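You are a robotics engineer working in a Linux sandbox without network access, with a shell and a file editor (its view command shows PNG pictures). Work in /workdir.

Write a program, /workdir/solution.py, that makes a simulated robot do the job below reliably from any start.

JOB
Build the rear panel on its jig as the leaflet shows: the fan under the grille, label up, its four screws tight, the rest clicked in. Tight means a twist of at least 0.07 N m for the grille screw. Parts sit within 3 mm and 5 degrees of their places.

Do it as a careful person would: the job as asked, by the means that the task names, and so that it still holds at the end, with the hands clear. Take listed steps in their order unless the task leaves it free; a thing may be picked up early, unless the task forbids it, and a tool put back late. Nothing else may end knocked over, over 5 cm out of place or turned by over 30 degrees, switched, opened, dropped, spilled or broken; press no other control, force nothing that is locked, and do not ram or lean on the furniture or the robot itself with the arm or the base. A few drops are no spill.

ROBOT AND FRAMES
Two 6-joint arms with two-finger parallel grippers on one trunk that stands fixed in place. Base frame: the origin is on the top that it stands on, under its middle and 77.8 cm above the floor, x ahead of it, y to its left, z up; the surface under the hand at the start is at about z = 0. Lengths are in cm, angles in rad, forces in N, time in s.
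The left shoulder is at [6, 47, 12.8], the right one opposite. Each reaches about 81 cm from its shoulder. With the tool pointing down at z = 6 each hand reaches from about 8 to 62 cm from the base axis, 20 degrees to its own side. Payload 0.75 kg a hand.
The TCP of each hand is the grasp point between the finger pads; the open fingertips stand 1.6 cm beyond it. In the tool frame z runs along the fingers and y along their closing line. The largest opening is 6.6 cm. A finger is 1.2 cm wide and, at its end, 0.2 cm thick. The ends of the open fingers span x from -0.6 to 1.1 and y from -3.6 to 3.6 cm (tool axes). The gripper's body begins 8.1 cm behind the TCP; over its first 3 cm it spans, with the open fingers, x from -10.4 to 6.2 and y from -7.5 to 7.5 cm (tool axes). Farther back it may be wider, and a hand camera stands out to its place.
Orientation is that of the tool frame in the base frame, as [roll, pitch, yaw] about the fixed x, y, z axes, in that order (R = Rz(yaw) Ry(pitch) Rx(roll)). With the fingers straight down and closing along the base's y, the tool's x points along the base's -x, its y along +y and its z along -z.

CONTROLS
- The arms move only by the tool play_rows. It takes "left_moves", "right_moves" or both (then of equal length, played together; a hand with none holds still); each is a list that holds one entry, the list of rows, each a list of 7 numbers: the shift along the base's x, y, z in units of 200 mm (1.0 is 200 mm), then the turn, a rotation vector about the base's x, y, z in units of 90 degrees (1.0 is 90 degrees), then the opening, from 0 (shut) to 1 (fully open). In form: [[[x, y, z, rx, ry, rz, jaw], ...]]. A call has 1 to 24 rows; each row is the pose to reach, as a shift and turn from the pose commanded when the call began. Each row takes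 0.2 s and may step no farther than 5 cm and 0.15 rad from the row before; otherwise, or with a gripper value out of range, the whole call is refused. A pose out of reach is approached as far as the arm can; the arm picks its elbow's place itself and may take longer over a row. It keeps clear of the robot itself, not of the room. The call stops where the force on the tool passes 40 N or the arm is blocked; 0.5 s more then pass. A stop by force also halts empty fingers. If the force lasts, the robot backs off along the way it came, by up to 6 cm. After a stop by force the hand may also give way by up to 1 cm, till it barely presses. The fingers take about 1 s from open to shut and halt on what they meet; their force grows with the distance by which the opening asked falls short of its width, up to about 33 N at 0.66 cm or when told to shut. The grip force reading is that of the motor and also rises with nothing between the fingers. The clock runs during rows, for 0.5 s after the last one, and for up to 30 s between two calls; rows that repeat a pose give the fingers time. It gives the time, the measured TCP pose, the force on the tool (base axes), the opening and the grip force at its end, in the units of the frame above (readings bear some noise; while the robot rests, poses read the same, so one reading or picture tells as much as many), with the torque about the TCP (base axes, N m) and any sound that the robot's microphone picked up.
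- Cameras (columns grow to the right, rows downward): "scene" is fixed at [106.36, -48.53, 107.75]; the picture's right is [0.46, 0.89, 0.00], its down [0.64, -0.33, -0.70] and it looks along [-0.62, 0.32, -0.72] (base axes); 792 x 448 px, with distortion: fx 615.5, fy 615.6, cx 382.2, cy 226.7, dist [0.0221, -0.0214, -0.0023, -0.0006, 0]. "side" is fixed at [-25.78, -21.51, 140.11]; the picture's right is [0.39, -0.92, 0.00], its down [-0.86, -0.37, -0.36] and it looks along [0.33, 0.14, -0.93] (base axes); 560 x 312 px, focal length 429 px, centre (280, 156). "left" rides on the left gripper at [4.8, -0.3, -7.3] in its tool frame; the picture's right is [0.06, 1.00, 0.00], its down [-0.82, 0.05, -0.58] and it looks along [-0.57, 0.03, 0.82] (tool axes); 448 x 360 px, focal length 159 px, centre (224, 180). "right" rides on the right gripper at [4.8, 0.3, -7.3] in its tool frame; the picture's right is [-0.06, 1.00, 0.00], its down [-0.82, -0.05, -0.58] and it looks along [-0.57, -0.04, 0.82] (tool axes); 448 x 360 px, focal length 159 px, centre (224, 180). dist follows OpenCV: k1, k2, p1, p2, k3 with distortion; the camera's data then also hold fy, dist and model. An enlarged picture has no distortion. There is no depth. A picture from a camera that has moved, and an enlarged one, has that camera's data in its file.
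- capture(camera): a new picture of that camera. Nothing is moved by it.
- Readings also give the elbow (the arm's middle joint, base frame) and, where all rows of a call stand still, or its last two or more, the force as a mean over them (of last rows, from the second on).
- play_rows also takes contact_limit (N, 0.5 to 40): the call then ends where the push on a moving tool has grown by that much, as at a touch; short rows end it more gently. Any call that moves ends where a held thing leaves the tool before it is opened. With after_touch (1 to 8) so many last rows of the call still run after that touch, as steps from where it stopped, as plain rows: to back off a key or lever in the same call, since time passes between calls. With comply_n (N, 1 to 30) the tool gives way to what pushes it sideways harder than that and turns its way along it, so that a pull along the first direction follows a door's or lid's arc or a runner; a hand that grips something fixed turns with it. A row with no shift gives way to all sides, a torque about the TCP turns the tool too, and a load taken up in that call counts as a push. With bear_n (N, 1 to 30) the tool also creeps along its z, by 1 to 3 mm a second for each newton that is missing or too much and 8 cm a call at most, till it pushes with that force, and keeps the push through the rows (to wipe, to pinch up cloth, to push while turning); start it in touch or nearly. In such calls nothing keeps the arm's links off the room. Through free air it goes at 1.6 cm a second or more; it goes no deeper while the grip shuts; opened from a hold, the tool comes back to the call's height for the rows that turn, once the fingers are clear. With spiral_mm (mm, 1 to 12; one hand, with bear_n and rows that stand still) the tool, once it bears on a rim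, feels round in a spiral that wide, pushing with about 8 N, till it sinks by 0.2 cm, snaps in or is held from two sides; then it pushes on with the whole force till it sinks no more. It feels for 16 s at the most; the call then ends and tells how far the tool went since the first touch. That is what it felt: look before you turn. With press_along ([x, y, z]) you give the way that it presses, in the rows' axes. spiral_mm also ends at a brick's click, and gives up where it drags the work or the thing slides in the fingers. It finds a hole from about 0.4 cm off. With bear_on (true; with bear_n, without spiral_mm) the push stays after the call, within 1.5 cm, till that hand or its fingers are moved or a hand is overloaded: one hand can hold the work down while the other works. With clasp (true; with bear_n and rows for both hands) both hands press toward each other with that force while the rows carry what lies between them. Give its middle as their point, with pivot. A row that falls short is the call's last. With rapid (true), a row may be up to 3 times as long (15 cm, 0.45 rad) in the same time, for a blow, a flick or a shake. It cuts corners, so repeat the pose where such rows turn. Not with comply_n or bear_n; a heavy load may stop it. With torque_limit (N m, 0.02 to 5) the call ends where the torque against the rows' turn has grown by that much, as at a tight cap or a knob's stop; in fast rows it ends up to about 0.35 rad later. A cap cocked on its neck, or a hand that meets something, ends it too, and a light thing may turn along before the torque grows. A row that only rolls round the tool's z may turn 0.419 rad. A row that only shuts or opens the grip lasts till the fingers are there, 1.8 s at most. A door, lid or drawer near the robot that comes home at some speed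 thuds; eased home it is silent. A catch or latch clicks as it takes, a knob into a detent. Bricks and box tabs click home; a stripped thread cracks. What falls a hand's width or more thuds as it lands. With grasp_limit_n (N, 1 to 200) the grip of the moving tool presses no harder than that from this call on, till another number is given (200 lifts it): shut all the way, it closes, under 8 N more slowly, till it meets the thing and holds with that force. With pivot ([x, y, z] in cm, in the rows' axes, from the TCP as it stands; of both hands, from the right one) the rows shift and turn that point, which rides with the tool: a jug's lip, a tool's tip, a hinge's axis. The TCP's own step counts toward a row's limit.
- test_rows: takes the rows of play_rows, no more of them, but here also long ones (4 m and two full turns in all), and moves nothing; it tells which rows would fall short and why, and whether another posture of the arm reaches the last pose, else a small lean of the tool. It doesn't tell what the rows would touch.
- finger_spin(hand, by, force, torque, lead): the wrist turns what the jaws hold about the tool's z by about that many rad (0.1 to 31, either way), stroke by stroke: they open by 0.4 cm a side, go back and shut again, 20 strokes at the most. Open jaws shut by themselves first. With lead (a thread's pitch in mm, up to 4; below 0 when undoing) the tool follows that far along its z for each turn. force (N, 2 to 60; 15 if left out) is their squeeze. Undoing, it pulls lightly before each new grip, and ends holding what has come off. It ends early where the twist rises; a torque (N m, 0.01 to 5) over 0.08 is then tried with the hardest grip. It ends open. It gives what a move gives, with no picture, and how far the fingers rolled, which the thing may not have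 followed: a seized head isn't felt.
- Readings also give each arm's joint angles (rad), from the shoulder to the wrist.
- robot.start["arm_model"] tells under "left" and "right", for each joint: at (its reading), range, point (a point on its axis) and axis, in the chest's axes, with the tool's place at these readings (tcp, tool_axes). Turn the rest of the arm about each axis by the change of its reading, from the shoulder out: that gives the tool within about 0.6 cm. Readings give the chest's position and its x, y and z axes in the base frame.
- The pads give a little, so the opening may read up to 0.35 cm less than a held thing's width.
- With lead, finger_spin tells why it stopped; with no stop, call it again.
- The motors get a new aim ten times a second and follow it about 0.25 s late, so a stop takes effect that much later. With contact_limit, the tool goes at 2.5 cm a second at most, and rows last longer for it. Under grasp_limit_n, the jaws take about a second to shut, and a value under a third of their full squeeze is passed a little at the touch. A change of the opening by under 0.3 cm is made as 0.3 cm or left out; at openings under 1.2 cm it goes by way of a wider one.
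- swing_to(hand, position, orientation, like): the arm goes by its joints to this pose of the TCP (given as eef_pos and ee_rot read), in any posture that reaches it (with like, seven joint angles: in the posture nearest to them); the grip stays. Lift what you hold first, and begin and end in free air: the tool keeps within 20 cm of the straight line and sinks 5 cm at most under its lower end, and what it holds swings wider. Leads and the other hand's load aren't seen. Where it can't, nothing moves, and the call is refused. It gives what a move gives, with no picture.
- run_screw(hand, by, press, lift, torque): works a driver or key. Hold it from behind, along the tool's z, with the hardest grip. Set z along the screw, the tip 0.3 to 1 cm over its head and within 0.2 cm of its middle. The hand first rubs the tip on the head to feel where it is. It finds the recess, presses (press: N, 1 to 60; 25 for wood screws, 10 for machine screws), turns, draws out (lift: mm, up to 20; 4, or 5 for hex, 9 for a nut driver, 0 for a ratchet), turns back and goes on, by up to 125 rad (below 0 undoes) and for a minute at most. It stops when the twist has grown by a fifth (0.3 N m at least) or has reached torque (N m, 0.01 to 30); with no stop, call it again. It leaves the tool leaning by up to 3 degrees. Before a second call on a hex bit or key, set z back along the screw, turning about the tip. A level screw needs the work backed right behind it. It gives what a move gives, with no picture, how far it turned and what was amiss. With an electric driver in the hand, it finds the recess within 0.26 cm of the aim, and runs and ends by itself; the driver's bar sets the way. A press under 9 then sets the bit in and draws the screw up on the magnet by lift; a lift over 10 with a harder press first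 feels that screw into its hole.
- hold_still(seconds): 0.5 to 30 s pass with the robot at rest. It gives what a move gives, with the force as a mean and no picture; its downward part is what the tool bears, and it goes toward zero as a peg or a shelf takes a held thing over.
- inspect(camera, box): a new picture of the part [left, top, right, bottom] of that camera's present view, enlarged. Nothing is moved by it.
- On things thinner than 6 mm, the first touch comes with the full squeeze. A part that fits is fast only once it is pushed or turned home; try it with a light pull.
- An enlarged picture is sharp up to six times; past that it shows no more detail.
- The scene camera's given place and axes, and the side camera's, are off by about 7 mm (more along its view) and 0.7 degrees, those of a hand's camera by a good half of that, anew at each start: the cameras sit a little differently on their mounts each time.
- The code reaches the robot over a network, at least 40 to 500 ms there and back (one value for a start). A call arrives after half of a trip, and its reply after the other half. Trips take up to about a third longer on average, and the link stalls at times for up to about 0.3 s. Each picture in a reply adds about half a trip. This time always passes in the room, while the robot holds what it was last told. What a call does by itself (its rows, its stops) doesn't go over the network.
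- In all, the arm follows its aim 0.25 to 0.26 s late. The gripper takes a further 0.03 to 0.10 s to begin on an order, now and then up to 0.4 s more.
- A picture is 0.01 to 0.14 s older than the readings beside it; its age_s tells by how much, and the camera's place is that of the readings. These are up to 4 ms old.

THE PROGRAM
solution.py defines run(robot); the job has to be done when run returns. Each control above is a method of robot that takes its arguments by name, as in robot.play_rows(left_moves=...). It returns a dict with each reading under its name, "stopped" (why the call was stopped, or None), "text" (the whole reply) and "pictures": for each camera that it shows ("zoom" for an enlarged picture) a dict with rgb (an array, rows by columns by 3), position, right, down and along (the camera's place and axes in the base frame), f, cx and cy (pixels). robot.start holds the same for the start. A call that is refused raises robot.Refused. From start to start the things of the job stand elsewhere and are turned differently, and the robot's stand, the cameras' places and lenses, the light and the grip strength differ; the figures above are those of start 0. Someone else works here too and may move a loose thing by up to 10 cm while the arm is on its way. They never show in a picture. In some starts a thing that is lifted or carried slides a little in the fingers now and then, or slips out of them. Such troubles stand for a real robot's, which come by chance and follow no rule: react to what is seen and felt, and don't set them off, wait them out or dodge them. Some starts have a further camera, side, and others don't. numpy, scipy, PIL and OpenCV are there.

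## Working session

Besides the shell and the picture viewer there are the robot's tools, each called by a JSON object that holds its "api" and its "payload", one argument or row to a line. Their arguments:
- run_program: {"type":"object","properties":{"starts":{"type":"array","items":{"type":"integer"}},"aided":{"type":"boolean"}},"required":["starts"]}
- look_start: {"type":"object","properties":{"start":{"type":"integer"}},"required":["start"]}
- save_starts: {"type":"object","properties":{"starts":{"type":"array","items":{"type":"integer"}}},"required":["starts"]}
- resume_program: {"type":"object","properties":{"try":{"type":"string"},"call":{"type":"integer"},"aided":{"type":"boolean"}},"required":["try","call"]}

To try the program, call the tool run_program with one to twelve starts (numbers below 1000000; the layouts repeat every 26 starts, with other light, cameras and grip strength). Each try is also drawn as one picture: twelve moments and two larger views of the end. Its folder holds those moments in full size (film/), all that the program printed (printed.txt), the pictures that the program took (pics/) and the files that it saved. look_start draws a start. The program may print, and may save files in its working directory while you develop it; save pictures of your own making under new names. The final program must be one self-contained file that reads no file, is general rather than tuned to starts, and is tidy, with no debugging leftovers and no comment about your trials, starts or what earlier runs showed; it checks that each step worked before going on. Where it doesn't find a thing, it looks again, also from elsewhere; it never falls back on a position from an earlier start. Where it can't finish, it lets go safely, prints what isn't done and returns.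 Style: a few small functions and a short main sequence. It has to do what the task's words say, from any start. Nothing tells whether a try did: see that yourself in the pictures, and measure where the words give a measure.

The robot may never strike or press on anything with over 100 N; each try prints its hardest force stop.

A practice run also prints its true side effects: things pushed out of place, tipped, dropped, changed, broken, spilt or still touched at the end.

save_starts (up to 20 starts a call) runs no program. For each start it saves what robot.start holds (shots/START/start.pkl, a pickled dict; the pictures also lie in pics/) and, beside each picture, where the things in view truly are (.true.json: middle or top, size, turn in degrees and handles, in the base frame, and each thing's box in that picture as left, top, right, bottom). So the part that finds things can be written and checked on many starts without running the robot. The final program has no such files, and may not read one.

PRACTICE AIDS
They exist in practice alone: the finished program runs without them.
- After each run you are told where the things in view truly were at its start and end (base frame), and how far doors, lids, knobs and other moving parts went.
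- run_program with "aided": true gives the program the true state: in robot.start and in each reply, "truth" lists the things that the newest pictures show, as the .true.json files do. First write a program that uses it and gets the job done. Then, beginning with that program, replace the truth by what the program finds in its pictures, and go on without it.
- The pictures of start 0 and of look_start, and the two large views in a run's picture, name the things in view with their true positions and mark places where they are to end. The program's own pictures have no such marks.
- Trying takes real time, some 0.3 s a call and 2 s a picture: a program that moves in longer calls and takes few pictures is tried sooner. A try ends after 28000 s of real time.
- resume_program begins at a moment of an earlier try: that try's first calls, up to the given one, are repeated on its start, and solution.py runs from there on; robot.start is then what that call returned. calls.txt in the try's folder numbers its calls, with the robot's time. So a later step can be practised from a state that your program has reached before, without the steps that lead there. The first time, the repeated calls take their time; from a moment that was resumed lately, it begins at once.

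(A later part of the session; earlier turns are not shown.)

```bash
cd /workdir; cat src/d_arm.py src/e_calib.py src/f_room.py src/g_kinds.py
```

```text
# ---------------------------------------------------------------- the room and the arms

USUAL_LAG = np.array([[-2, -32, -11, -3, -4, -3], [2, -2, 1, 3, 4, 3]]) / 1000   # of joints going down, going up
BERTH = 2.5                                          # the clearance kept on the way, where there is room
CHANCE = np.random.default_rng(0)


class Thing:
    """Something to keep clear of. In pictures it hides what its cover does."""

    def __init__(self, shape, T, cover=None):
        self.shape, self.T, self.cover = shape, T, shape.solids if cover is None else cover


def clearance(spheres, things):
    """The least gap between each set of spheres (..., n, 4) and the bench or the things."""
    centres, radii = spheres[..., :3], spheres[..., 3]
    gaps = centres[..., 2] - radii
    for thing in things:
        local = apply(inv(thing.T), centres)
        low, high = thing.shape.points.min(0), thing.shape.points.max(0)
        near = np.maximum(low - local, local - high).max(-1) - radii < np.minimum(gaps, BERTH + 0.5)
        gaps[near] = np.minimum(gaps[near], thing.shape.distance(local[near]) - radii[near])
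    return gaps.min(-1)


def hand_spheres(opening, spare):
    """Spheres that cover the hand, its bulky parts with some room to spare."""
    sections = [finger_section(opening, back) for back in (0, 0.35, 0.8, 1.4, 2.2, 3.2)]
    finger = np.vstack([*sections, *((s[:2] + s[2:]) / 2 for s in sections)])
    side = np.vstack([np.c_[finger, np.zeros(len(finger))],
                      *((x, opening / 2 + 1.6, z, 1.5 + spare / 2) for x in (-1.3, 1) for z in (-3.6, -6.2)),
                      *((x, y, z, radius + spare) for x, y, z, radius in (
                          (0, 5.2, -10.3, 3), (0, 2, -10.3, 3), (-7.6, 1.3, -11.5, 3), (4.8, 0.3, -8, 1.6)))])
    return np.vstack([side, side * (1, -1, 1, 1), (0, 0, -15, 3.5 + spare), (0, 0, -20, 4 + spare)])


class Arm:
    """One arm. Poses given to it are true ones; it allows for its calibration and its joints' friction."""

    def __init__(self, robot, side, things):
        self.robot, self.side, self.sign, self.things = robot, side, 1 if side == 'right' else -1, things
        self.errors = np.zeros(14)                   # joint zeros, sag of shoulder and elbow, camera mount
        self.lag, self.jaw, self.other, self.parked = USUAL_LAG, OPEN, None, True
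        self.load = self.held = self.pinch = None    # the part in the hand, its pose in the tool, its width
        self.read(robot.start)
        self.aim = forward(self.q, self.sign)[0]
        self.mount = inv(self.aim) @ camera_pose(robot.start['pictures'][side])

    def read(self, reply):
        turn = Rotation.from_euler('xyz', reply[self.side + '_ee_rot']).as_rotvec()
        self.q = inverse(pose(reply[self.side + '_eef_pos'], turn), self.sign)
        self.opening, self.said = reply[self.side + '_gripper_width'], reply['text']

    def bend(self, q, errors):
        fore = np.sin(q[..., 1] + q[..., 2])
        loads = np.stack([np.sin(q[..., 1] + 0.2) + 0.7 * fore - 1, fore - 0.8], -1)
        return errors[:6] + (loads * errors[6:8]) @ np.eye(6)[1:3]

    def tool(self, q=None, errors=None):
        q, errors = self.q if q is None else q, self.errors if errors is None else errors
        return forward(q + self.bend(q, errors), self.sign)[0]

    def camera(self, q, errors):
        return self.tool(q, errors) @ nudge(self.mount, errors[8:])

    def joints(self, T):
        q = inverse(T, self.sign)
        return q - self.bend(q, self.errors)

    def gaps(self, q, opening, spare, skip=()):
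        """The clearance of hand, forearm and load in each posture; -1 where it is out of reach."""
        outward = 6 * np.cos(q[..., 1]) + 30 * np.sin(q[..., 1]) + FOREARM * np.sin(q[..., 1] + q[..., 2])
        reachable = ((q > JOINT_LOW) & (q < JOINT_HIGH)).all(-1) & (outward > 5)
        gaps, q = np.full(reachable.shape, -1.0), q[reachable]
        T, elbow, wrist = forward(q + self.bend(q, self.errors), self.sign)
        hand = hand_spheres(opening, spare)
        if self.load and self.load not in skip:
            hand = np.vstack([hand, np.insert(apply(self.held, self.load.kind.skin), 3, 0, 1)])
        centres = [hand[:, :3] @ T[:, :3, :3].transpose(0, 2, 1) + T[:, None, :3, 3],
                   wrist[:, None] + np.linspace(0.2, 1, 5)[:, None] * (elbow - wrist)[:, None]]
        radii = np.r_[hand[:, 3], [3.5 + spare] * 5]
        spheres = np.insert(np.concatenate(centres, 1), 3, radii, 2)
        gaps[reachable] = clearance(spheres, [t for t in self.things if t is not self.load and t not in skip])
        return gaps

    def steps(self, path, pace=1.0):
        """The path through these postures, cut into rows."""
        rows = []
        for a, b in zip(path, path[1:]):
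            poses = forward(np.linspace(a, b, 9), self.sign)[0]
            size = max(max(norm(d[:3]) / 3.8, norm(d[3:]) / 0.11) for d in map(between, poses, poses[1:]))
            rows += list(np.linspace(a, b, 2 + int(8 * size / pace))[1:])
        return np.array(rows)

    def play(self, aims, **options):
        """Sends joint aims as rows. False where the arm did not go as told."""
        for first in range(0, len(aims), 24):
            poses = forward(np.array(aims[first:first + 24]), self.sign)[0]
            rows = [[*(between(self.aim, T) / np.repeat([20, np.pi / 2], 3)).tolist(), self.jaw / OPEN] for T in poses]
            reply = self.robot.play_rows(**{self.side + '_moves': [rows]}, **options)
            self.read(reply)
            now = forward(self.q, self.sign)[0]
            astray = norm(between(poses[-1], now) * np.repeat([1, 25], 3)) > 9
            halted = reply['stopped'] or astray or 'out of reach' in self.said or 'bear_n' in options
            self.aim = now if halted else poses[-1]
            if self.load:
                self.load.T = self.tool() @ self.held
                if self.opening < SHUT:
                    part, self.load = self.load, None
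                    raise Lost(part)
            if halted:
                return False
        return True

    def resync(self):
        """In free air: makes the robot's commanded pose the one that is reckoned with here."""
        orientation = Rotation.from_matrix(self.aim[:3, :3]).as_euler('xyz').tolist()
        try:
            self.read(self.robot.swing_to(hand=self.side, position=self.aim[:3, 3].tolist(), orientation=orientation))
        except self.robot.Refused:
            self.aim = forward(self.q, self.sign)[0]

    def follow(self, path, pace=1.0, learn=True, **options):
        """Goes through the postures, each joint led by its lag, and learns the lags from where it ends."""
        rows = self.steps([self.q, *path], pace)
        moves = np.diff(rows, axis=0, prepend=[self.q])
        ways = np.sign(moves) * (abs(moves) > 3e-4)
        aims = rows + self.lag.mean(0) + ways * np.diff(self.lag, axis=0) / 2
        first = inverse(self.aim, self.sign)
        aims = self.steps([first, (first + aims[0]) / 2, *aims, aims[-1]], 1.25)
        far = abs(rows[-1] - self.q).max() > 0.15
        done = self.play(aims, **options)
        if done and learn:
            used = np.array([ways[-1] < 0, ways[-1] > 0])
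            change = np.clip(rows[-1] - self.q, -0.015, 0.015) * (0.45 * used + (0.3 if far else 0.15) * used[::-1])
            self.lag = USUAL_LAG + np.clip(self.lag + change - USUAL_LAG, -0.025, 0.025)
        return done

    def slide(self, T, pace=0.5, **options):
        """Moves the tool in a straight line."""
        now = self.tool()
        step = between(now, T)
        shares = np.linspace(0, 1, 2 + int(norm(step[:3]) / 1.8))[1:]
        return self.follow(self.joints(np.array([nudge(now, step * share) for share in shares])), pace, **options)

    def settle(self, T, tolerance=0.05, point=TIP, height=1.0):
        """Corrects till that point of the tool is where T has it, stirring as few joints as will do.

        height is how much a miss upward or downward counts.
        """
        weights = np.array([1, 1, height, 6, 6, 6])
        for _ in range(10):
            now, *stirred = self.tool(self.q + 1e-3 * np.eye(7, 6, -1)) @ pose(point)
            miss = between(now, T @ pose(point)) * weights
            if norm(miss[:3]) < tolerance and norm(miss[3:]) < 0.08:
                break
            if norm(miss) > 0.5:
                self.slide(T)
                continue
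            slopes = 1e3 * np.array([between(now, other) * weights for other in stirred]).T
            choices = [slopes * used for used in product((0, 1), repeat=6) if any(used)]
            best = min(choices, key=lambda J: norm(J @ np.linalg.pinv(J) @ miss - miss) ** 2 + norm(0.0012 * J) ** 2)
            self.follow([self.q + np.linalg.pinv(best) @ miss])
        if norm(miss) > 0.5:
            raise Trouble('the %s hand does not get to its place' % self.side)

    def dipped(self, q, depth):
        """The posture in which the shoulder alone has lowered the tool by depth."""
        return q + depth / norm((self.tool(q)[:3, 3] - shoulder(self.sign))[:2]) * np.eye(6)[1]

    def route(self, goal):
        """Postures by which the arm gets to goal, keeping clear of everything."""
        ends = np.clip([self.q, goal], JOINT_LOW + 1e-3, JOINT_HIGH - 1e-3)
        tools, room = self.tool(ends), self.gaps(ends, self.jaw, 0.5) - 0.3

        def clear(a, b):
            rows = self.steps([a, b], 0.5)
            away = norm(self.tool(rows)[:, None, :3, 3] - tools[:, :3, 3], axis=2)
            return (self.gaps(rows, self.jaw, 0.5) > np.minimum((room + 0.15 * away).min(1), BERTH)).all()

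        vias = [ends[1], *(self.joints(raised(T, height)) for height in (5, 10, 16) for T in tools)]
        vias += list(np.tile(ends, (200, 1)) + CHANCE.normal((0, -0.25, 0, 0, 0, 0), (0.3, 0.3, 0.4, 0.4, 0.4, 0.9), (400, 6)))
        trees = [[ends[0]]], [[goal]]
        for via in vias:
            paths = [min(tree, key=lambda path: norm(path[-1] - via)) for tree in trees]
            free = [clear(path[-1], via) for path in paths]
            if all(free):
                return shortened([*paths[0], via, *paths[1][::-1]], clear)[1:]
            for tree, path in compress(zip(trees, paths), free):
                tree.append([*path, via])
        raise Trouble('no clear way for the %s arm' % self.side)

    def travel(self, T):
        if not self.other.parked:
            park(self.other)
        self.parked = False
        for _ in range(3):
            if self.follow(self.route(self.joints(T)), 0.7 if self.load else 1.0):
                return
        raise Trouble('the %s arm cannot get there' % self.side)

    def grip(self, opening, **options):
        self.jaw = min(opening, OPEN)
        self.play([self.q + self.lag.mean(0)] * 3, **options)

    def look(self, point=None, size=None):
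        """A view from the hand camera; with a point, enlarged to show so many cm round it."""
        if point is None:
            picture = self.robot.capture(camera=self.side)['pictures'][self.side]
        else:
            local = apply(inv(self.camera(self.q, self.errors)), point)
            half = np.array([224, 180]) * np.clip(size / 2 * 159 / 180 / local[2], 1 / 6, 1)
            middle = np.clip(local[:2] / local[2] * 159 + (224, 180), half, (448, 360) - half)
            frame = np.r_[middle - half, middle + half].round().astype(int).tolist()
            picture = self.robot.inspect(camera=self.side, box=frame)['pictures']['zoom']
        return View(picture, self.camera(self.q, self.errors), [(fingers(self.opening, 0, 5.9, 9), self.tool())])


def shortened(path, clear):
    """The path without the postures that it can do without."""
    if len(path) < 3:
        return path
    last = next((i for i in range(len(path) - 1, 1, -1) if clear(path[0], path[i])), 1)
    return [path[0], *shortened(path[last:], clear)]


def camera_pose(picture):
    axes = np.array([picture['right'], picture['down'], picture['along']]).T
    return pose(picture['position'], Rotation.from_matrix(axes).as_rotvec())


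def sight(point, bearing, slant, distance):
    """The tool pose from which the camera sees a point just clear of the fingertips.

    The line of sight has that bearing and slants so many degrees from the vertical.
    """
    line = pose(point) @ spin(Z, bearing) @ spin(Y, -slant) @ pose(distance * Z)
    return line @ spin(Y, 15) @ DOWN @ pose((-4.8, 0, 7.3))


def view_from(arm, poses, point=None, size=None, costs=0):
    """Looks at a point from the handiest of these poses; None if none is free."""
    q = arm.joints(np.array(poses))
    costs = np.where(arm.gaps(q, OPEN, 0.5) > 1.5, costs + 0.3 * abs(q - arm.q).max(1), np.inf)
    for best in np.argsort(costs)[:3]:
        try:
            if np.isfinite(costs[best]):
                arm.travel(poses[best])
                return arm.look(point, size)
        except Trouble:
            continue
    return None


def park(arm):
    arm.jaw = arm.jaw if arm.load else OPEN
    arm.travel(pose((28, -47 * arm.sign, 31)) @ DOWN)
    arm.resync()
    arm.parked = True


# ---------------------------------------------------------------- calibration on the jig

ERROR_SPREAD = np.r_[[0.04] * 6, 0.008, 0.008, [0.3] * 3, [0.008] * 3]
LOOSE = np.array([3, 3, 3, 0.1, 0.1, 0.1])


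def level(T, z):
    """T laid flat at height z."""
    return pose((*T[:2, 3], z)) @ spin(Z, heading(T[:3, 0]))


def all_pixels(view):
    return np.moveaxis(np.indices(view.rgb.shape[:2])[::-1], 0, -1)


def largest_patch(mask):
    _, labels, stats, _ = cv2.connectedComponentsWithStats(mask.astype(np.uint8))
    return labels == 1 + np.argmax(np.r_[stats[1:, cv2.CC_STAT_AREA], 0])


def rectangle_poses(points):
    """Both poses that lay the x axis along a cloud of points on the bench."""
    middle, (length, width), angle = cv2.minAreaRect(points[:, :2].astype(np.float32))
    return [pose((*middle, 0)) @ spin(Z, angle + 90 * (length < width) + flip) for flip in (0, 180)]


def jig_guesses(view):
    red, green, blue = np.moveaxis(view.smooth, -1, 0)
    ground = view.on_level(all_pixels(view), 1)
    mask = (blue - red > 0.42 * blue) & (blue > green + 8) & (abs(ground[..., :2] - (24, 0)) < (18, 36)).all(-1)
    plate = largest_patch(cv2.erode(mask.astype(np.uint8), np.ones((3, 3))))
    poses = rectangle_poses(ground[plate]) if plate.sum() > 500 else []
    return [T @ pose(shift * X) for T in poses for shift in (-2.5, 0, 2.5)]


def note(arm, view, fit, blur, of_jig):
    """One sighting of the jig or the fingers, with the matrix that weighs its misfit."""
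    spread = inv(fit.weight + 1e-6 * np.eye(6)) + np.diag(blur * np.repeat([1, 0.05], 3)) ** 2
    return arm, arm.q, view.T, fit.T, np.linalg.cholesky(inv(spread)).T, of_jig


def solve_errors(arms, jig, notes):
    """The arms' errors and the jig's pose that explain all sightings best."""
    flat = level(jig.T, 0)

    def misfit(x):
        errors, T = dict(zip(arms, x[3:].reshape(2, -1))), nudge(flat, np.r_[x[:2], 0, 0, 0, x[2]])
        rows = [weigh @ between(seen, camera @ inv(arm.camera(q, errors[arm])) @ (T if of_jig else arm.tool(q, errors[arm])))
                for arm, q, camera, seen, weigh, of_jig in notes]
        return np.r_[np.concatenate(rows), x[3:] / np.tile(ERROR_SPREAD, 2)]

    x = least_squares(misfit, np.r_[0, 0, 0, arms[0].errors, arms[1].errors], loss='soft_l1', f_scale=2, x_scale='jac').x
    jig.T, arms[0].errors, arms[1].errors = nudge(flat, np.r_[x[:2], 0, 0, 0, x[2]]), x[3:17], x[17:]


def sight_jig(view, jig):
    """The jig in this view: near where it is expected, else wherever it is blue."""
    best = None
    for guess in ([] if jig.T is None else [jig.T]) + jig_guesses(view):
        fit = Fit(view, JIG, guess, LOOSE, (14, 10, 7, 5, 4, 3, 2))
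        best = fit if fit.share > (best.share if best else 0.66) else best
        if best and guess is jig.T:
            break
    return best


def varied_views(arm, jig, count):
    """Free poses that look at the jig, as unlike each other as may be, in a short round."""
    poses = np.array([sight(jig.T[:3, 3] + (0, along, 1), bearing, slant, distance) for along, bearing, slant, distance
                      in product((-9, -3, 3, 9), range(0, 360, 15), (5, 25, 45), (18, 24))])
    poses = poses[arm.gaps(arm.joints(poses), OPEN, 0.5) > 2]
    q, chosen, tour = arm.joints(poses) * (3, 3, 2, 2, 2, 1), [0], [arm.q * (3, 3, 2, 2, 2, 1)]
    while len(chosen) < min(count, len(q)):
        chosen.append(norm(q[:, None] - q[chosen], axis=2).min(1).argmax())
    while chosen and len(q):
        nearest = chosen.pop(norm(q[chosen] - tour[-1], axis=1).argmin())
        tour.append(q[nearest])
        yield poses[nearest]


def calibrate(arms, things):
    """Finds the jig, and from views of it where hands and cameras truly are."""
    jig, notes = Thing(JIG, None, JIG_FITTINGS), []

    def take(arm, poses):
        view = view_from(arm, poses)
        fit = view and sight_jig(view, jig)
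        if fit:
            notes.append(note(arm, view, fit, 0.02, True))
            jig.T = fit.T if jig.T is None else jig.T
            solve_errors(arms, jig, notes)
        return bool(fit)

    for arm in arms:
        starts = [sight((x, -y * arm.sign, 1), 0, 15, 31) for x, y in ((23, 10), (20, 4), (27, 14), (17, 14))]
        if not any(take(arm, [T]) for T in starts) or sum(take(arm, [T]) for T in varied_views(arm, jig, 10)) < 5:
            raise Trouble('the %s camera does not find the jig' % arm.side)
        notes += finger_notes(arm)
        solve_errors(arms, jig, notes)
        park(arm)
    things.append(jig)
    return jig


def finger_notes(arm):
    notes = []
    for opening in (2.5, OPEN):
        arm.grip(opening)
        view = arm.look(apply(arm.tool(), TIP - Z), opening + 1.5)
        view.blockers = [(fingers(arm.opening, 3.3, 5.9), arm.tool())]
        fit = Fit(view, fingers(arm.opening, 0, 3.5), arm.tool(), [0.2] * 3 + [0.01] * 3, (12, 8, 5, 3, 2))
        if fit.share > 0.4:
            notes.append(note(arm, view, fit, 0.03, False))
    return notes


# ---------------------------------------------------------------- the workstation

def robot_things():
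    """The post between the arms, and their feet with the room that the robot keeps round them."""
    post = Shape([lathe((11, 0), (11, 6.5), (7, 8)), lathe((7, 0), (7, 11)), lathe((4.6, 0), (4.6, 130))])
    foot = [lathe((22.8, 0), (22.8, 1.5)), lathe((13, 0), (13, 8)), lathe((9, 0), (9, 20)), box(16, 10, 0, 7, -11)]
    room = Shape([lathe((22.6, 0), (22.6, 7)), lathe((16, 0), (16, 20)), foot[3]])
    return [Thing(post, pose()), *(Thing(room, pose((6, y, 0)), foot) for y in (-47, 47))]


def unknown_things():
    """Where things may stand, till the cameras have seen them."""
    return [Thing(Shape([solid]), pose(), []) for solid in
            (box(40, 90, 0, 28, 66, -5), box(14, 36, 0, 24, 35, -30), box(90, 140, 0, 4, 30, 0))]


def wake(arms):
    """Both arms rise, draw back and park."""
    for arm, other in zip(arms, arms[::-1]):
        arm.other, fold = other, max(0.9 - arm.q[2], 0)
        arm.follow([arm.q + (0, -0.35 - 0.6 * fold, fold, 0, 0, 0)], learn=False)
    for arm in arms:
        park(arm)


# ---------------------------------------------------------------- the parts and how they are held

ROUND, TUMBLING = range(0, 360, 20), range(-180, 180, 6)


def pinch(height, width, bearing=0, y=0):
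    """Where the fingers may close on a part: a frame whose y is their closing line, and the width there."""
    return pose((0, y, height)) @ spin(Z, bearing), width


class Kind:
    """A sort of part.

    seats are its places in the frame of the mounted panel; so far above them is its entry. It looks
    the same when turned by its twins. It lies on the bench in one of its rests, and may also be let go
    in its drops. grips are tool poses in its frame: at each pinch, so deep in the fingers, at each of the
    leans. It is fitted by the first pinches, at leans within a range. A print (points, 1 for light or
    -1 for dark, step) shows how it is turned.
    """

    def __init__(self, name, shape, seats, entry, pinches, twins=(0, 180), rests=(pose(),), drops=(),
                 leans=range(-60, 61, 10), fitting=(2, -20, 20), depth=(0, 0, 0.5), print_=None):
        self.name, self.shape, self.seats, self.entry, self.print = name, shape, seats, entry, print_
        self.twins = np.array([spin(Z, angle) for angle in twins])
        self.rests, self.drops = ([pose(-apply(T, shape.middle) * (1, 1, 0) - apply(T, shape.points)[:, 2].min() * Z) @ T
                                   for T in poses] for poses in (rests, drops))
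        low, high = shape.points.min(0), shape.points.max(0)
        grid = np.array(list(product(*(np.linspace(a, b, 2 + int((b - a) / 2.5)) for a, b in zip(low, high)))))
        self.skin = grid if len(grid) > 8 else shape.points[ConvexHull(shape.points).vertices]
        count, least, most = fitting
        self.grips, self.widths, self.fitting = map(np.array, zip(*(
            (frame @ spin(Z, flip) @ spin(Y, lean) @ DOWN @ pose(depth - TIP), width,
             0.12 * abs(lean - (least + most) / 2) if i < count and least <= lean <= most else np.inf)
            for (i, (frame, width)), flip, lean in product(enumerate(pinches), (0, 180), leans))))


def dots(spots, length, width, z):
    return np.array([(x + a * length, y + b * width, z) for x, y in spots for a in (-0.5, 0, 0.5) for b in (-0.5, 0, 0.5)])


FANS = Kind('fan', FAN, [pose((FAN_X, 0, -2.5))], 1.2, [pinch(1.9, 6), pinch(1.9, 6, 90)], (0,), fitting=(2, -30, 30),
            print_=(dots([(-0.73, 0.39), (0.73, 0.39)], 0.06, 0.18, 2.52), -1, 90))
PANELS = Kind('panel', PANEL, [pose()], 0.9, [pinch(0.95, 0.15, 0, y) for y in (-4.925, 4.925)], (0,))
SCREWS = Kind('screw', SCREW, [pose((x, y, -0.35)) for x, y in SCREW_HOLES], 0.55, [pinch(1.13, 0.85), pinch(0.5, 0.35)], ROUND,
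              [spin(Y, 75), spin(Y, 180)], [spin(Y, 110)], TUMBLING, (1, -42, -24), (-0.1, 0, 0.28))
ROCKERS = Kind('rocker', ROCKER, [pose((-14, 2.1, SHEET - 1.3))], 1.3,
               [pinch(1.95, 1.1), pinch(1.45, 2.19, 90), pinch(1.45, 1.55), *((pose(Z) @ spin(X, a), 2) for a in (90, -90))],
               (0,), [pose(), spin(X, 82), spin(X, -82)], (), TUMBLING, (1, -12, 12), (0, 0, 0.3))
INLETS = Kind('inlet', INLET, [pose((-14, -2, SHEET - 1.8))], 1.8, [pinch(2.4, 2.4), pinch(2.4, 3.1, 90)], (0,),
              print_=(dots([(-0.7, -0.2), (0, 0.2), (0.7, -0.2)], 0.15, 0.2, 2.3), 1, 180))
PORT_BLANKS = Kind('port blank', PORT_BLANK, [pose((2.2, -2.1, SHEET - 0.58))], 0.58, [pinch(1.5, 0.56)])
GROMMETS = Kind('grommet', GROMMET, [pose((x, 2.4, SHEET - 0.7)) for x in (0, 4.4)], 0.7, [pinch(1.3, 2.3)], ROUND)
SLOT_BLANKS = Kind('slot blank', SLOT_BLANK, [pose((x, 0, SHEET - 0.58)) @ spin(Z, 90) for x in SLOT_XS], 0.58, [pinch(1.5, 0.47)])
KINDS = FANS, PANELS, SCREWS, ROCKERS, INLETS, PORT_BLANKS, GROMMETS, SLOT_BLANKS        # in the leaflet's order


class Part(Thing):
    def __init__(self, kind, T):
        super().__init__(kind.shape, T)
        self.kind, self.home = kind, False

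    def middle(self):
        return apply(self.T, self.shape.middle)


def parts(things, kind):
    return [thing for thing in things if isinstance(thing, Part) and thing.kind is kind]
```

```bash
cd /workdir; cat src/h_find.py src/i_plan.py
```

```text
# ---------------------------------------------------------------- finding the parts

ON_BENCH = (0.2, 0.2, 0.08, 0.01, 0.01, 0.07)        # how far a guess at a lying part may be off
CELL = 0.25
SURVEY = [(x, y) for y in (52, 32, 12, -8, -28, -44) for x in (4, 22, 40, 56)[::1 if y in (52, 12, -28) else -1]
          if np.hypot(x - 6, abs(y) - 47) > 12 and (x < 50 or y > 20)]


def cells(*ranges):
    return np.stack(np.meshgrid(*(np.arange(low, high, CELL) for low, high in ranges), 0, indexing='ij'), -1)[:, :, 0]


BENCH = cells((-4, 74), (-56, 66))


def ground(things, points):
    """The height of what a part at these points lies on: the bench or the jig's plate."""
    jig = next(thing for thing in things if thing.shape is JIG)
    return 1.0 * (abs(apply(inv(jig.T), points)[..., :2]) < (18.1, 6.3)).all(-1)


def open_pixels(view, things, margin):
    """Where neither the fingers nor known things are in the picture."""
    covers = [(shape.solids, T) for shape, T in view.blockers[:1]] + [(thing.cover, thing.T) for thing in things]
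    return 1 - cv2.dilate(np.max([view.silhouette(*cover) for cover in covers], 0), np.ones((margin, margin)))


def chart(views, things):
    """For each cell of the bench: how surely something unknown lies there, and whether it was seen."""
    points = BENCH + (0.4 + ground(things, BENCH))[..., None] * Z
    found, seen = np.zeros((2,) + BENCH.shape[:2])
    for view in views:
        u, v = np.moveaxis(view.project(points).astype(np.float32), -1, 0)
        free, far = open_pixels(view, things, 5), norm(points - view.T[:3, 3], axis=2)
        weight = (far < 2 * view.T[2, 3]) / far ** 4
        found += weight * cv2.remap(free & view.foreign(), u, v, cv2.INTER_NEAREST)
        seen += weight * cv2.remap(free, u, v, cv2.INTER_NEAREST)
    return found / (seen + 1e-8), seen > 0


def footprint(views, things, length, width, turn=16):
    """The pose of the rectangle, lying roughly along y, whose outline shows best on the bench."""
    found, seen = chart(views, things)
    filled, matches = (np.where(found > 0.85, 1, -1) * seen).astype(np.float32), []
    for yaw in range(-90 - turn, turn - 89, 2):
        outside = (abs(apply(spin(Z, -yaw), cells(*[(-24, 24.1)] * 2))[..., :2]) - (length / 2, width / 2)).max(-1)
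        outline = -np.sign(outside) * (abs(outside) < 0.8)
        match = cv2.filter2D(filled, -1, outline / abs(outline).sum(), borderType=cv2.BORDER_CONSTANT)
        matches.append((match.max(), pose(BENCH.reshape(-1, 3)[match.argmax()]) @ spin(Z, yaw)))
    match, T = max(matches, key=lambda pair: pair[0])
    return T if match > 0.25 else None


def blobs(views, things):
    """The middle and size of each unknown thing on the bench, the plainest first."""
    found = cv2.GaussianBlur(chart(views, things)[0], (0, 0), 1)
    count, labels = cv2.connectedComponents((found > 0.3).astype(np.uint8))
    seen = [(BENCH[labels == i], found[labels == i].max()) for i in range(1, count)]
    seen.sort(key=lambda blob: (-np.digitize(blob[1], (0.45, 0.62)), heading(blob[0].mean(0)) * -1))
    sizes = [norm(np.ptp(points, axis=0)) for points, _ in seen]
    return [(points.mean(0), size) for (points, _), size in zip(seen, sizes) if 0.3 < size < 22][:30]


def patches(view, free):
    """The filled outlines of the unknown things that lie wholly in the picture."""
    mask = cv2.morphologyEx(free & view.foreign(), cv2.MORPH_CLOSE, np.ones((5, 5)))
    mask = cv2.morphologyEx(mask, cv2.MORPH_OPEN, np.ones((3, 3)))
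    for outline in cv2.findContours(mask, cv2.RETR_EXTERNAL, cv2.CHAIN_APPROX_SIMPLE)[0]:
        if cv2.contourArea(outline) > 900 and outline.min() > 0 and (outline < np.array(mask.shape[::-1]) - 1).all():
            yield cv2.drawContours(np.zeros_like(mask), [outline], -1, 1, -1) & free


def centre(mask):
    moments = cv2.moments(mask, True)
    return np.array([moments['m10'], moments['m01']]) / max(moments['m00'], 1)


def outline_of(view, kind, T):
    """A part's silhouette. The rim of a lying screw mirrors the bench, so that is left out."""
    slim = 0.82 if kind is SCREWS and T[2, 2] > -0.9 else 1
    return view.silhouette([solid * (slim, slim, 1) for solid in kind.shape.solids], T)


def overlap(view, patch, free, kind, T):
    """How well the part's silhouette covers the patch, once it is shifted on its level onto it."""
    height = apply(T, kind.shape.middle)[2]
    for _ in range(3):
        drawn = outline_of(view, kind, T) & free
        shift = np.diff(view.on_level([centre(drawn), centre(patch)], height), axis=0)[0]
        T = pose(shift * drawn.any()) @ T
    return cv2.countNonZero(drawn & patch) / max(cv2.countNonZero(drawn | patch), 1), T


def refine(view, patch, free, kind, T):
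    """A better pose, and how sure it is: for a screw by its outline, for the others by their edges too."""
    if kind is SCREWS:
        tries = [overlap(view, patch, free, kind, nudge(T, np.r_[[0] * 5, turn])) for turn in np.linspace(-0.1, 0.1, 7)]
        return *max(tries, key=lambda pair: pair[0]), kind
    fit = seek(view, kind.shape, T, ON_BENCH)
    return (overlap(view, patch, free, kind, fit.T)[0] + fit.share) / 2, fit.T, kind


def identify(view, patch, free, kinds, things):
    """How sure, at what pose and of which kind the part is that explains a patch best."""
    height = ground(things, view.on_level(centre(patch), 1.4))
    spot, guesses, tried = pose((*view.on_level(centre(patch), height + 0.8)[:2], height)), [], []
    for kind in kinds:
        for rest in kind.rests:
            drawn = outline_of(view, kind, spot @ rest)
            if max(0.4 * patch.sum(), 0.6 * drawn.sum()) < (drawn & free).sum() < 2.5 * patch.sum():
                guesses += [(*overlap(view, patch, free, kind, spot @ spin(Z, yaw) @ rest), kind) for yaw in range(0, 360, 10)]
    guesses.sort(key=lambda guess: -guess[0])
    for cover, T, kind in guesses:
        alike = [norm(between(T @ twin, other)[3:]) < 0.6 for k, other in tried if k is kind for twin in kind.twins]
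        if cover > max(guesses[0][0] - 0.15, 0.5) and len(tried) < 10 and not any(alike):
            tried.append((kind, T))
    return max([(0, None, None)] + [refine(view, patch, free, kind, T) for kind, T in tried], key=lambda result: result[0])


def facing(view, kind, T):
    """Of the turns that leave a part's outline as it is, the one that its print shows."""
    if kind.print is None:
        return T
    points, tone, step = kind.print
    return max((T @ spin(Z, turn) for turn in range(0, 360, step)),
               key=lambda turned: tone * view.colours(view.project(apply(turned, points))[None]).mean())


def look_at(arms, point, distance, slant, size=None):
    """A view of a point from about that slant, by the arm that is handier; None if neither gets there."""
    ways = np.array(list(product(range(0, 360, 30), (0, 15, 30, 45))))
    poses = [sight(point, *way, distance) for way in ways]
    costs = abs(ways[:, 1] - slant) / 10 + CHANCE.uniform(0, slant / 15, len(ways))
    for arm in sorted(arms, key=lambda arm: arm.sign * point[1] + 8 * arm.parked):
        view = view_from(arm, poses, None if size is None else point, size, costs)
        if view:
            return view
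    return None


def tour(arms, spots, distance, slant):
    return list(filter(None, (look_at(arms, np.r_[spot[:2], 0], distance, slant) for spot in spots)))


def missing(things, kinds=KINDS):
    return [kind for kind in kinds if len(parts(things, kind)) < len(kind.seats)]


def find_panel(arms, things, guess, slant):
    view = guess is not None and look_at(arms, guess[:3, 3], 28, slant)
    if view:
        view.blockers += [(thing.shape, thing.T) for thing in things if thing.cover]
        fits = [seek(view, PANEL, guess @ spin(Z, flip), (0.5, 0.5, 0.05, 0.005, 0.005, 0.03)) for flip in (0, 180)]
        best = max(fits, key=lambda fit: fit.share)
        if best.share > 0.55:
            things.append(Part(PANELS, best.T))


def examine(arms, things, point, size, slant):
    """Takes a close look at a spot, and notes the parts that it knows there."""
    view = look_at(arms, point + (0.5 + ground(things, point)) * Z, max(size + 8, 18), slant, size + 3.5)
    free = view and open_pixels(view, things, 9)
    for patch in patches(view, free) if view else []:
        sure, T, kind = identify(view, patch, free, [kind for kind in KINDS if kind is not PANELS], things)
        if sure > (0.65 if kind is SCREWS else 0.73) and kind in missing(things):
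            things.append(Part(kind, facing(view, kind, T)))


def find_parts(arms, things, views, slant, kinds=KINDS):
    if missing(things, [PANELS]):
        find_panel(arms, things, footprint(views, things, 33, 10, 44), slant)
    for point, size in blobs(views, things):
        known = any(thing.shape.distance(apply(inv(thing.T), point + 0.5 * Z)) < 0.3 for thing in things if isinstance(thing, Part))
        if missing(things, kinds) and not known:
            examine(arms, things, point, size, slant)


def search(arms, things, near, kinds=KINDS):
    """Looks for the missing parts: near a point, then farther round it, then from elsewhere."""
    for reach, distance, slant in ((0, 28, 0), (24, 24, 15), (100, 30, 0), (100, 22, 30)):
        if missing(things, kinds):
            spots = [near] + [spot for spot in SURVEY if norm(spot - near[:2]) < reach]
            find_parts(arms, things, tour(arms, spots, distance, slant), slant, kinds)


def survey(arms, things, jig, unknown):
    """Finds the leaflet, the drivers' stand, the screw rest and all the parts."""
    views = tour(arms, SURVEY, 32, 0)
    charted = [*things, Thing(JIG, jig.T)]
    for shape, length, width, zone in ((LEAFLET, 42.5, 19, unknown[0]), (PANEL, 33, 10, None),
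                                       (DRIVER_STAND, 20, 8, unknown[1]), (SCREW_REST, 11, 3, None)):
        T = footprint(views, charted, length, width)
        if T is not None:
            charted.append(Thing(shape, T))
            things[:] = [thing for thing in things if thing is not zone] + charted[-1:] * (shape is not PANEL)
    find_parts(arms, things, views, 0)
    search(arms, things, jig.T[:3, 3])
    things.remove(unknown[2])


# ---------------------------------------------------------------- planning the moves

HOVER, MOVE_COST = 3.0, 6


def gape(width):
    return min(width + 1.1, OPEN)


def hold_costs(arm, part, places, grips, widths=None, itself=False):
    """For each place and grip: how awkward that hold is, and which twin of the place suits it best.

    Only where the grips' widths are given is the hand checked against other things, or the part itself too.
    """
    holds = part.kind.twins[:, None] @ grips
    up = np.einsum('pi,tgij->ptgj', places[:, 2, :3], holds[..., :3, :3])
    live = np.nonzero((up[..., 2] < -0.45) & (abs(up[..., 1]) < 0.3))
    tools = places[live[0]] @ holds[live[1:]]
    q = arm.joints(tools)
    lowest = (tools[:, 2, :3] @ finger_section(0, 0).T).min(1) + tools[:, 2, 3]
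    cost = 1.7 * np.arccos(np.minimum(-tools[:, 2, 2], 1)) + 0.1 * abs(q[:, 5]) + 5 * np.maximum(0.1 - lowest, 0)
    cost += 4 * np.maximum(abs(q[:, 2] - 1.7) - 0.7, 0) + 4 * np.maximum(0.8 - q[:, 4], 0)
    cost[~((q > JOINT_LOW + (0, 0, 0.05, 0, 0.2, 0)) & (q < JOINT_HIGH - 0.05)).all(1)] = np.inf
    for width in [] if widths is None else set(widths):
        for poses, need in ((raised(tools, 0.25), 0.04), (raised(tools, HOVER), 0.3), (tools @ pose(-HOVER * Z), 0.3)):
            check = np.flatnonzero(np.isfinite(cost) & (widths[live[2]] == width))
            cost[check[arm.gaps(arm.joints(poses[check]), gape(width), 0.4, [] if itself else [part]) < need]] = np.inf
    costs = np.full(up.shape[:3], np.inf)
    costs[live] = cost
    return costs.min(1), costs.argmin(1)


def stages(part, things):
    """Poses to set the part down in, at a dozen spots spread over the bench that have room for it."""
    spots = np.array([(x, y, 0.0) for x in range(10, 47, 2) for y in range(-30, 31, 2)])
    room = np.min([t.shape.distance(apply(inv(t.T), spots + 0.4 * Z)) for t in things if t is not part], 0) - part.shape.radius
    merit, chosen = np.where(room > 2, 4 * np.minimum(room, 5) - abs(spots[:, 1]), -np.inf), []
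    while len(chosen) < 12 and np.isfinite(merit.max()):
        chosen.append(spots[merit.argmax()])
        merit[norm(spots - chosen[-1], axis=1) < 7.5] = -np.inf
    return np.array([pose(spot) @ spin(Z, yaw) @ rest for spot in chosen for yaw in range(0, 360, 30)
                     for rest in part.kind.rests + part.kind.drops]).reshape(-1, 4, 4)


def cheapest(costs, direct):
    """The places and holds by which a part gets from place 0 to place 1, given each hold's cost at each place."""
    value = np.where(np.arange(len(costs)) == 1, 0, np.inf)
    for _ in range(4):
        onward = (costs + value[:, None]).min(0)
        value[2:] = MOVE_COST + (costs[2:] + onward).min(1)
    way, holds = [0], []
    while way[-1] != 1:
        totals = costs[way[-1]] + costs + value[:, None]
        totals[1] += 0 if direct or len(way) > 1 else np.inf
        if not np.isfinite(totals.min()):
            return None, None
        place, hold = np.unravel_index(totals.argmin(), totals.shape)
        way, holds = way + [place], holds + [hold]
    return way, holds


def plan(arms, part, goal, direct, doubt):
    """The next move toward the goal: straight there, or to a spot from which that is easier.

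    Gives the arm, its grip, the part's pose at both ends and whether that is the goal, or None if there is
    no way. With doubt, after a failure, it may choose otherwise than before.
    """
    kind = part.kind
    places = np.array([part.T, goal, *stages(part, arms[0].things)])
    costs, twins = np.concatenate([hold_costs(arm, part, places, kind.grips) for arm in arms], 2)
    extra = CHANCE.uniform(0, 2 * doubt, costs.shape)
    extra[1] += np.tile(kind.fitting, 2)
    extra[2:] += (places[2:, 2, 2:3] < -0.1) * 3
    checked = set()
    while True:
        way, holds = cheapest(costs + extra, direct)
        if not way:
            return None
        if checked >= set(way):
            arm, grip = divmod(holds[0], len(kind.grips))
            ends = [places[place] @ kind.twins[int(twins[place, holds[0]])] for place in way[:2]]
            return arms[arm], grip, *ends, way[1] == 1
        fresh = list(set(way) - checked)
        costs[fresh], twins[fresh] = np.concatenate([hold_costs(arm, part, places[fresh], kind.grips, kind.widths) for arm in arms], 2)
        checked |= set(fresh)


def makeshift(arms, part):
    """For a hemmed-in part: the arm, grip and width of a skewed hold for which there is room."""
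    kind = part.kind
    usual = CHANCE.integers(len(kind.grips), size=40000 // len(kind.twins))
    skews, turned = CHANCE.uniform(-1, 1, (len(usual), 3)) * (0.3, 0.1, 1), np.tile(np.eye(4), (len(usual), 1, 1))
    turned[:, :3, :3] = Rotation.from_rotvec(skews).as_matrix()
    grips, widths = kind.grips[usual] @ pose(TIP) @ turned @ pose(-TIP), kind.widths[usual] + 0.5
    costs, twins = np.stack([hold_costs(arm, part, part.T[None], grips, widths, True) for arm in arms], 1)[:, :, 0]
    if not np.isfinite(costs).any():
        raise Trouble('the %s cannot be reached' % kind.name)
    arm, best = divmod((costs + 3 * norm(skews, axis=1)).argmin(), len(grips))
    part.T = part.T @ kind.twins[int(twins[arm, best])]
    return arms[arm], grips[best], widths[best]
```

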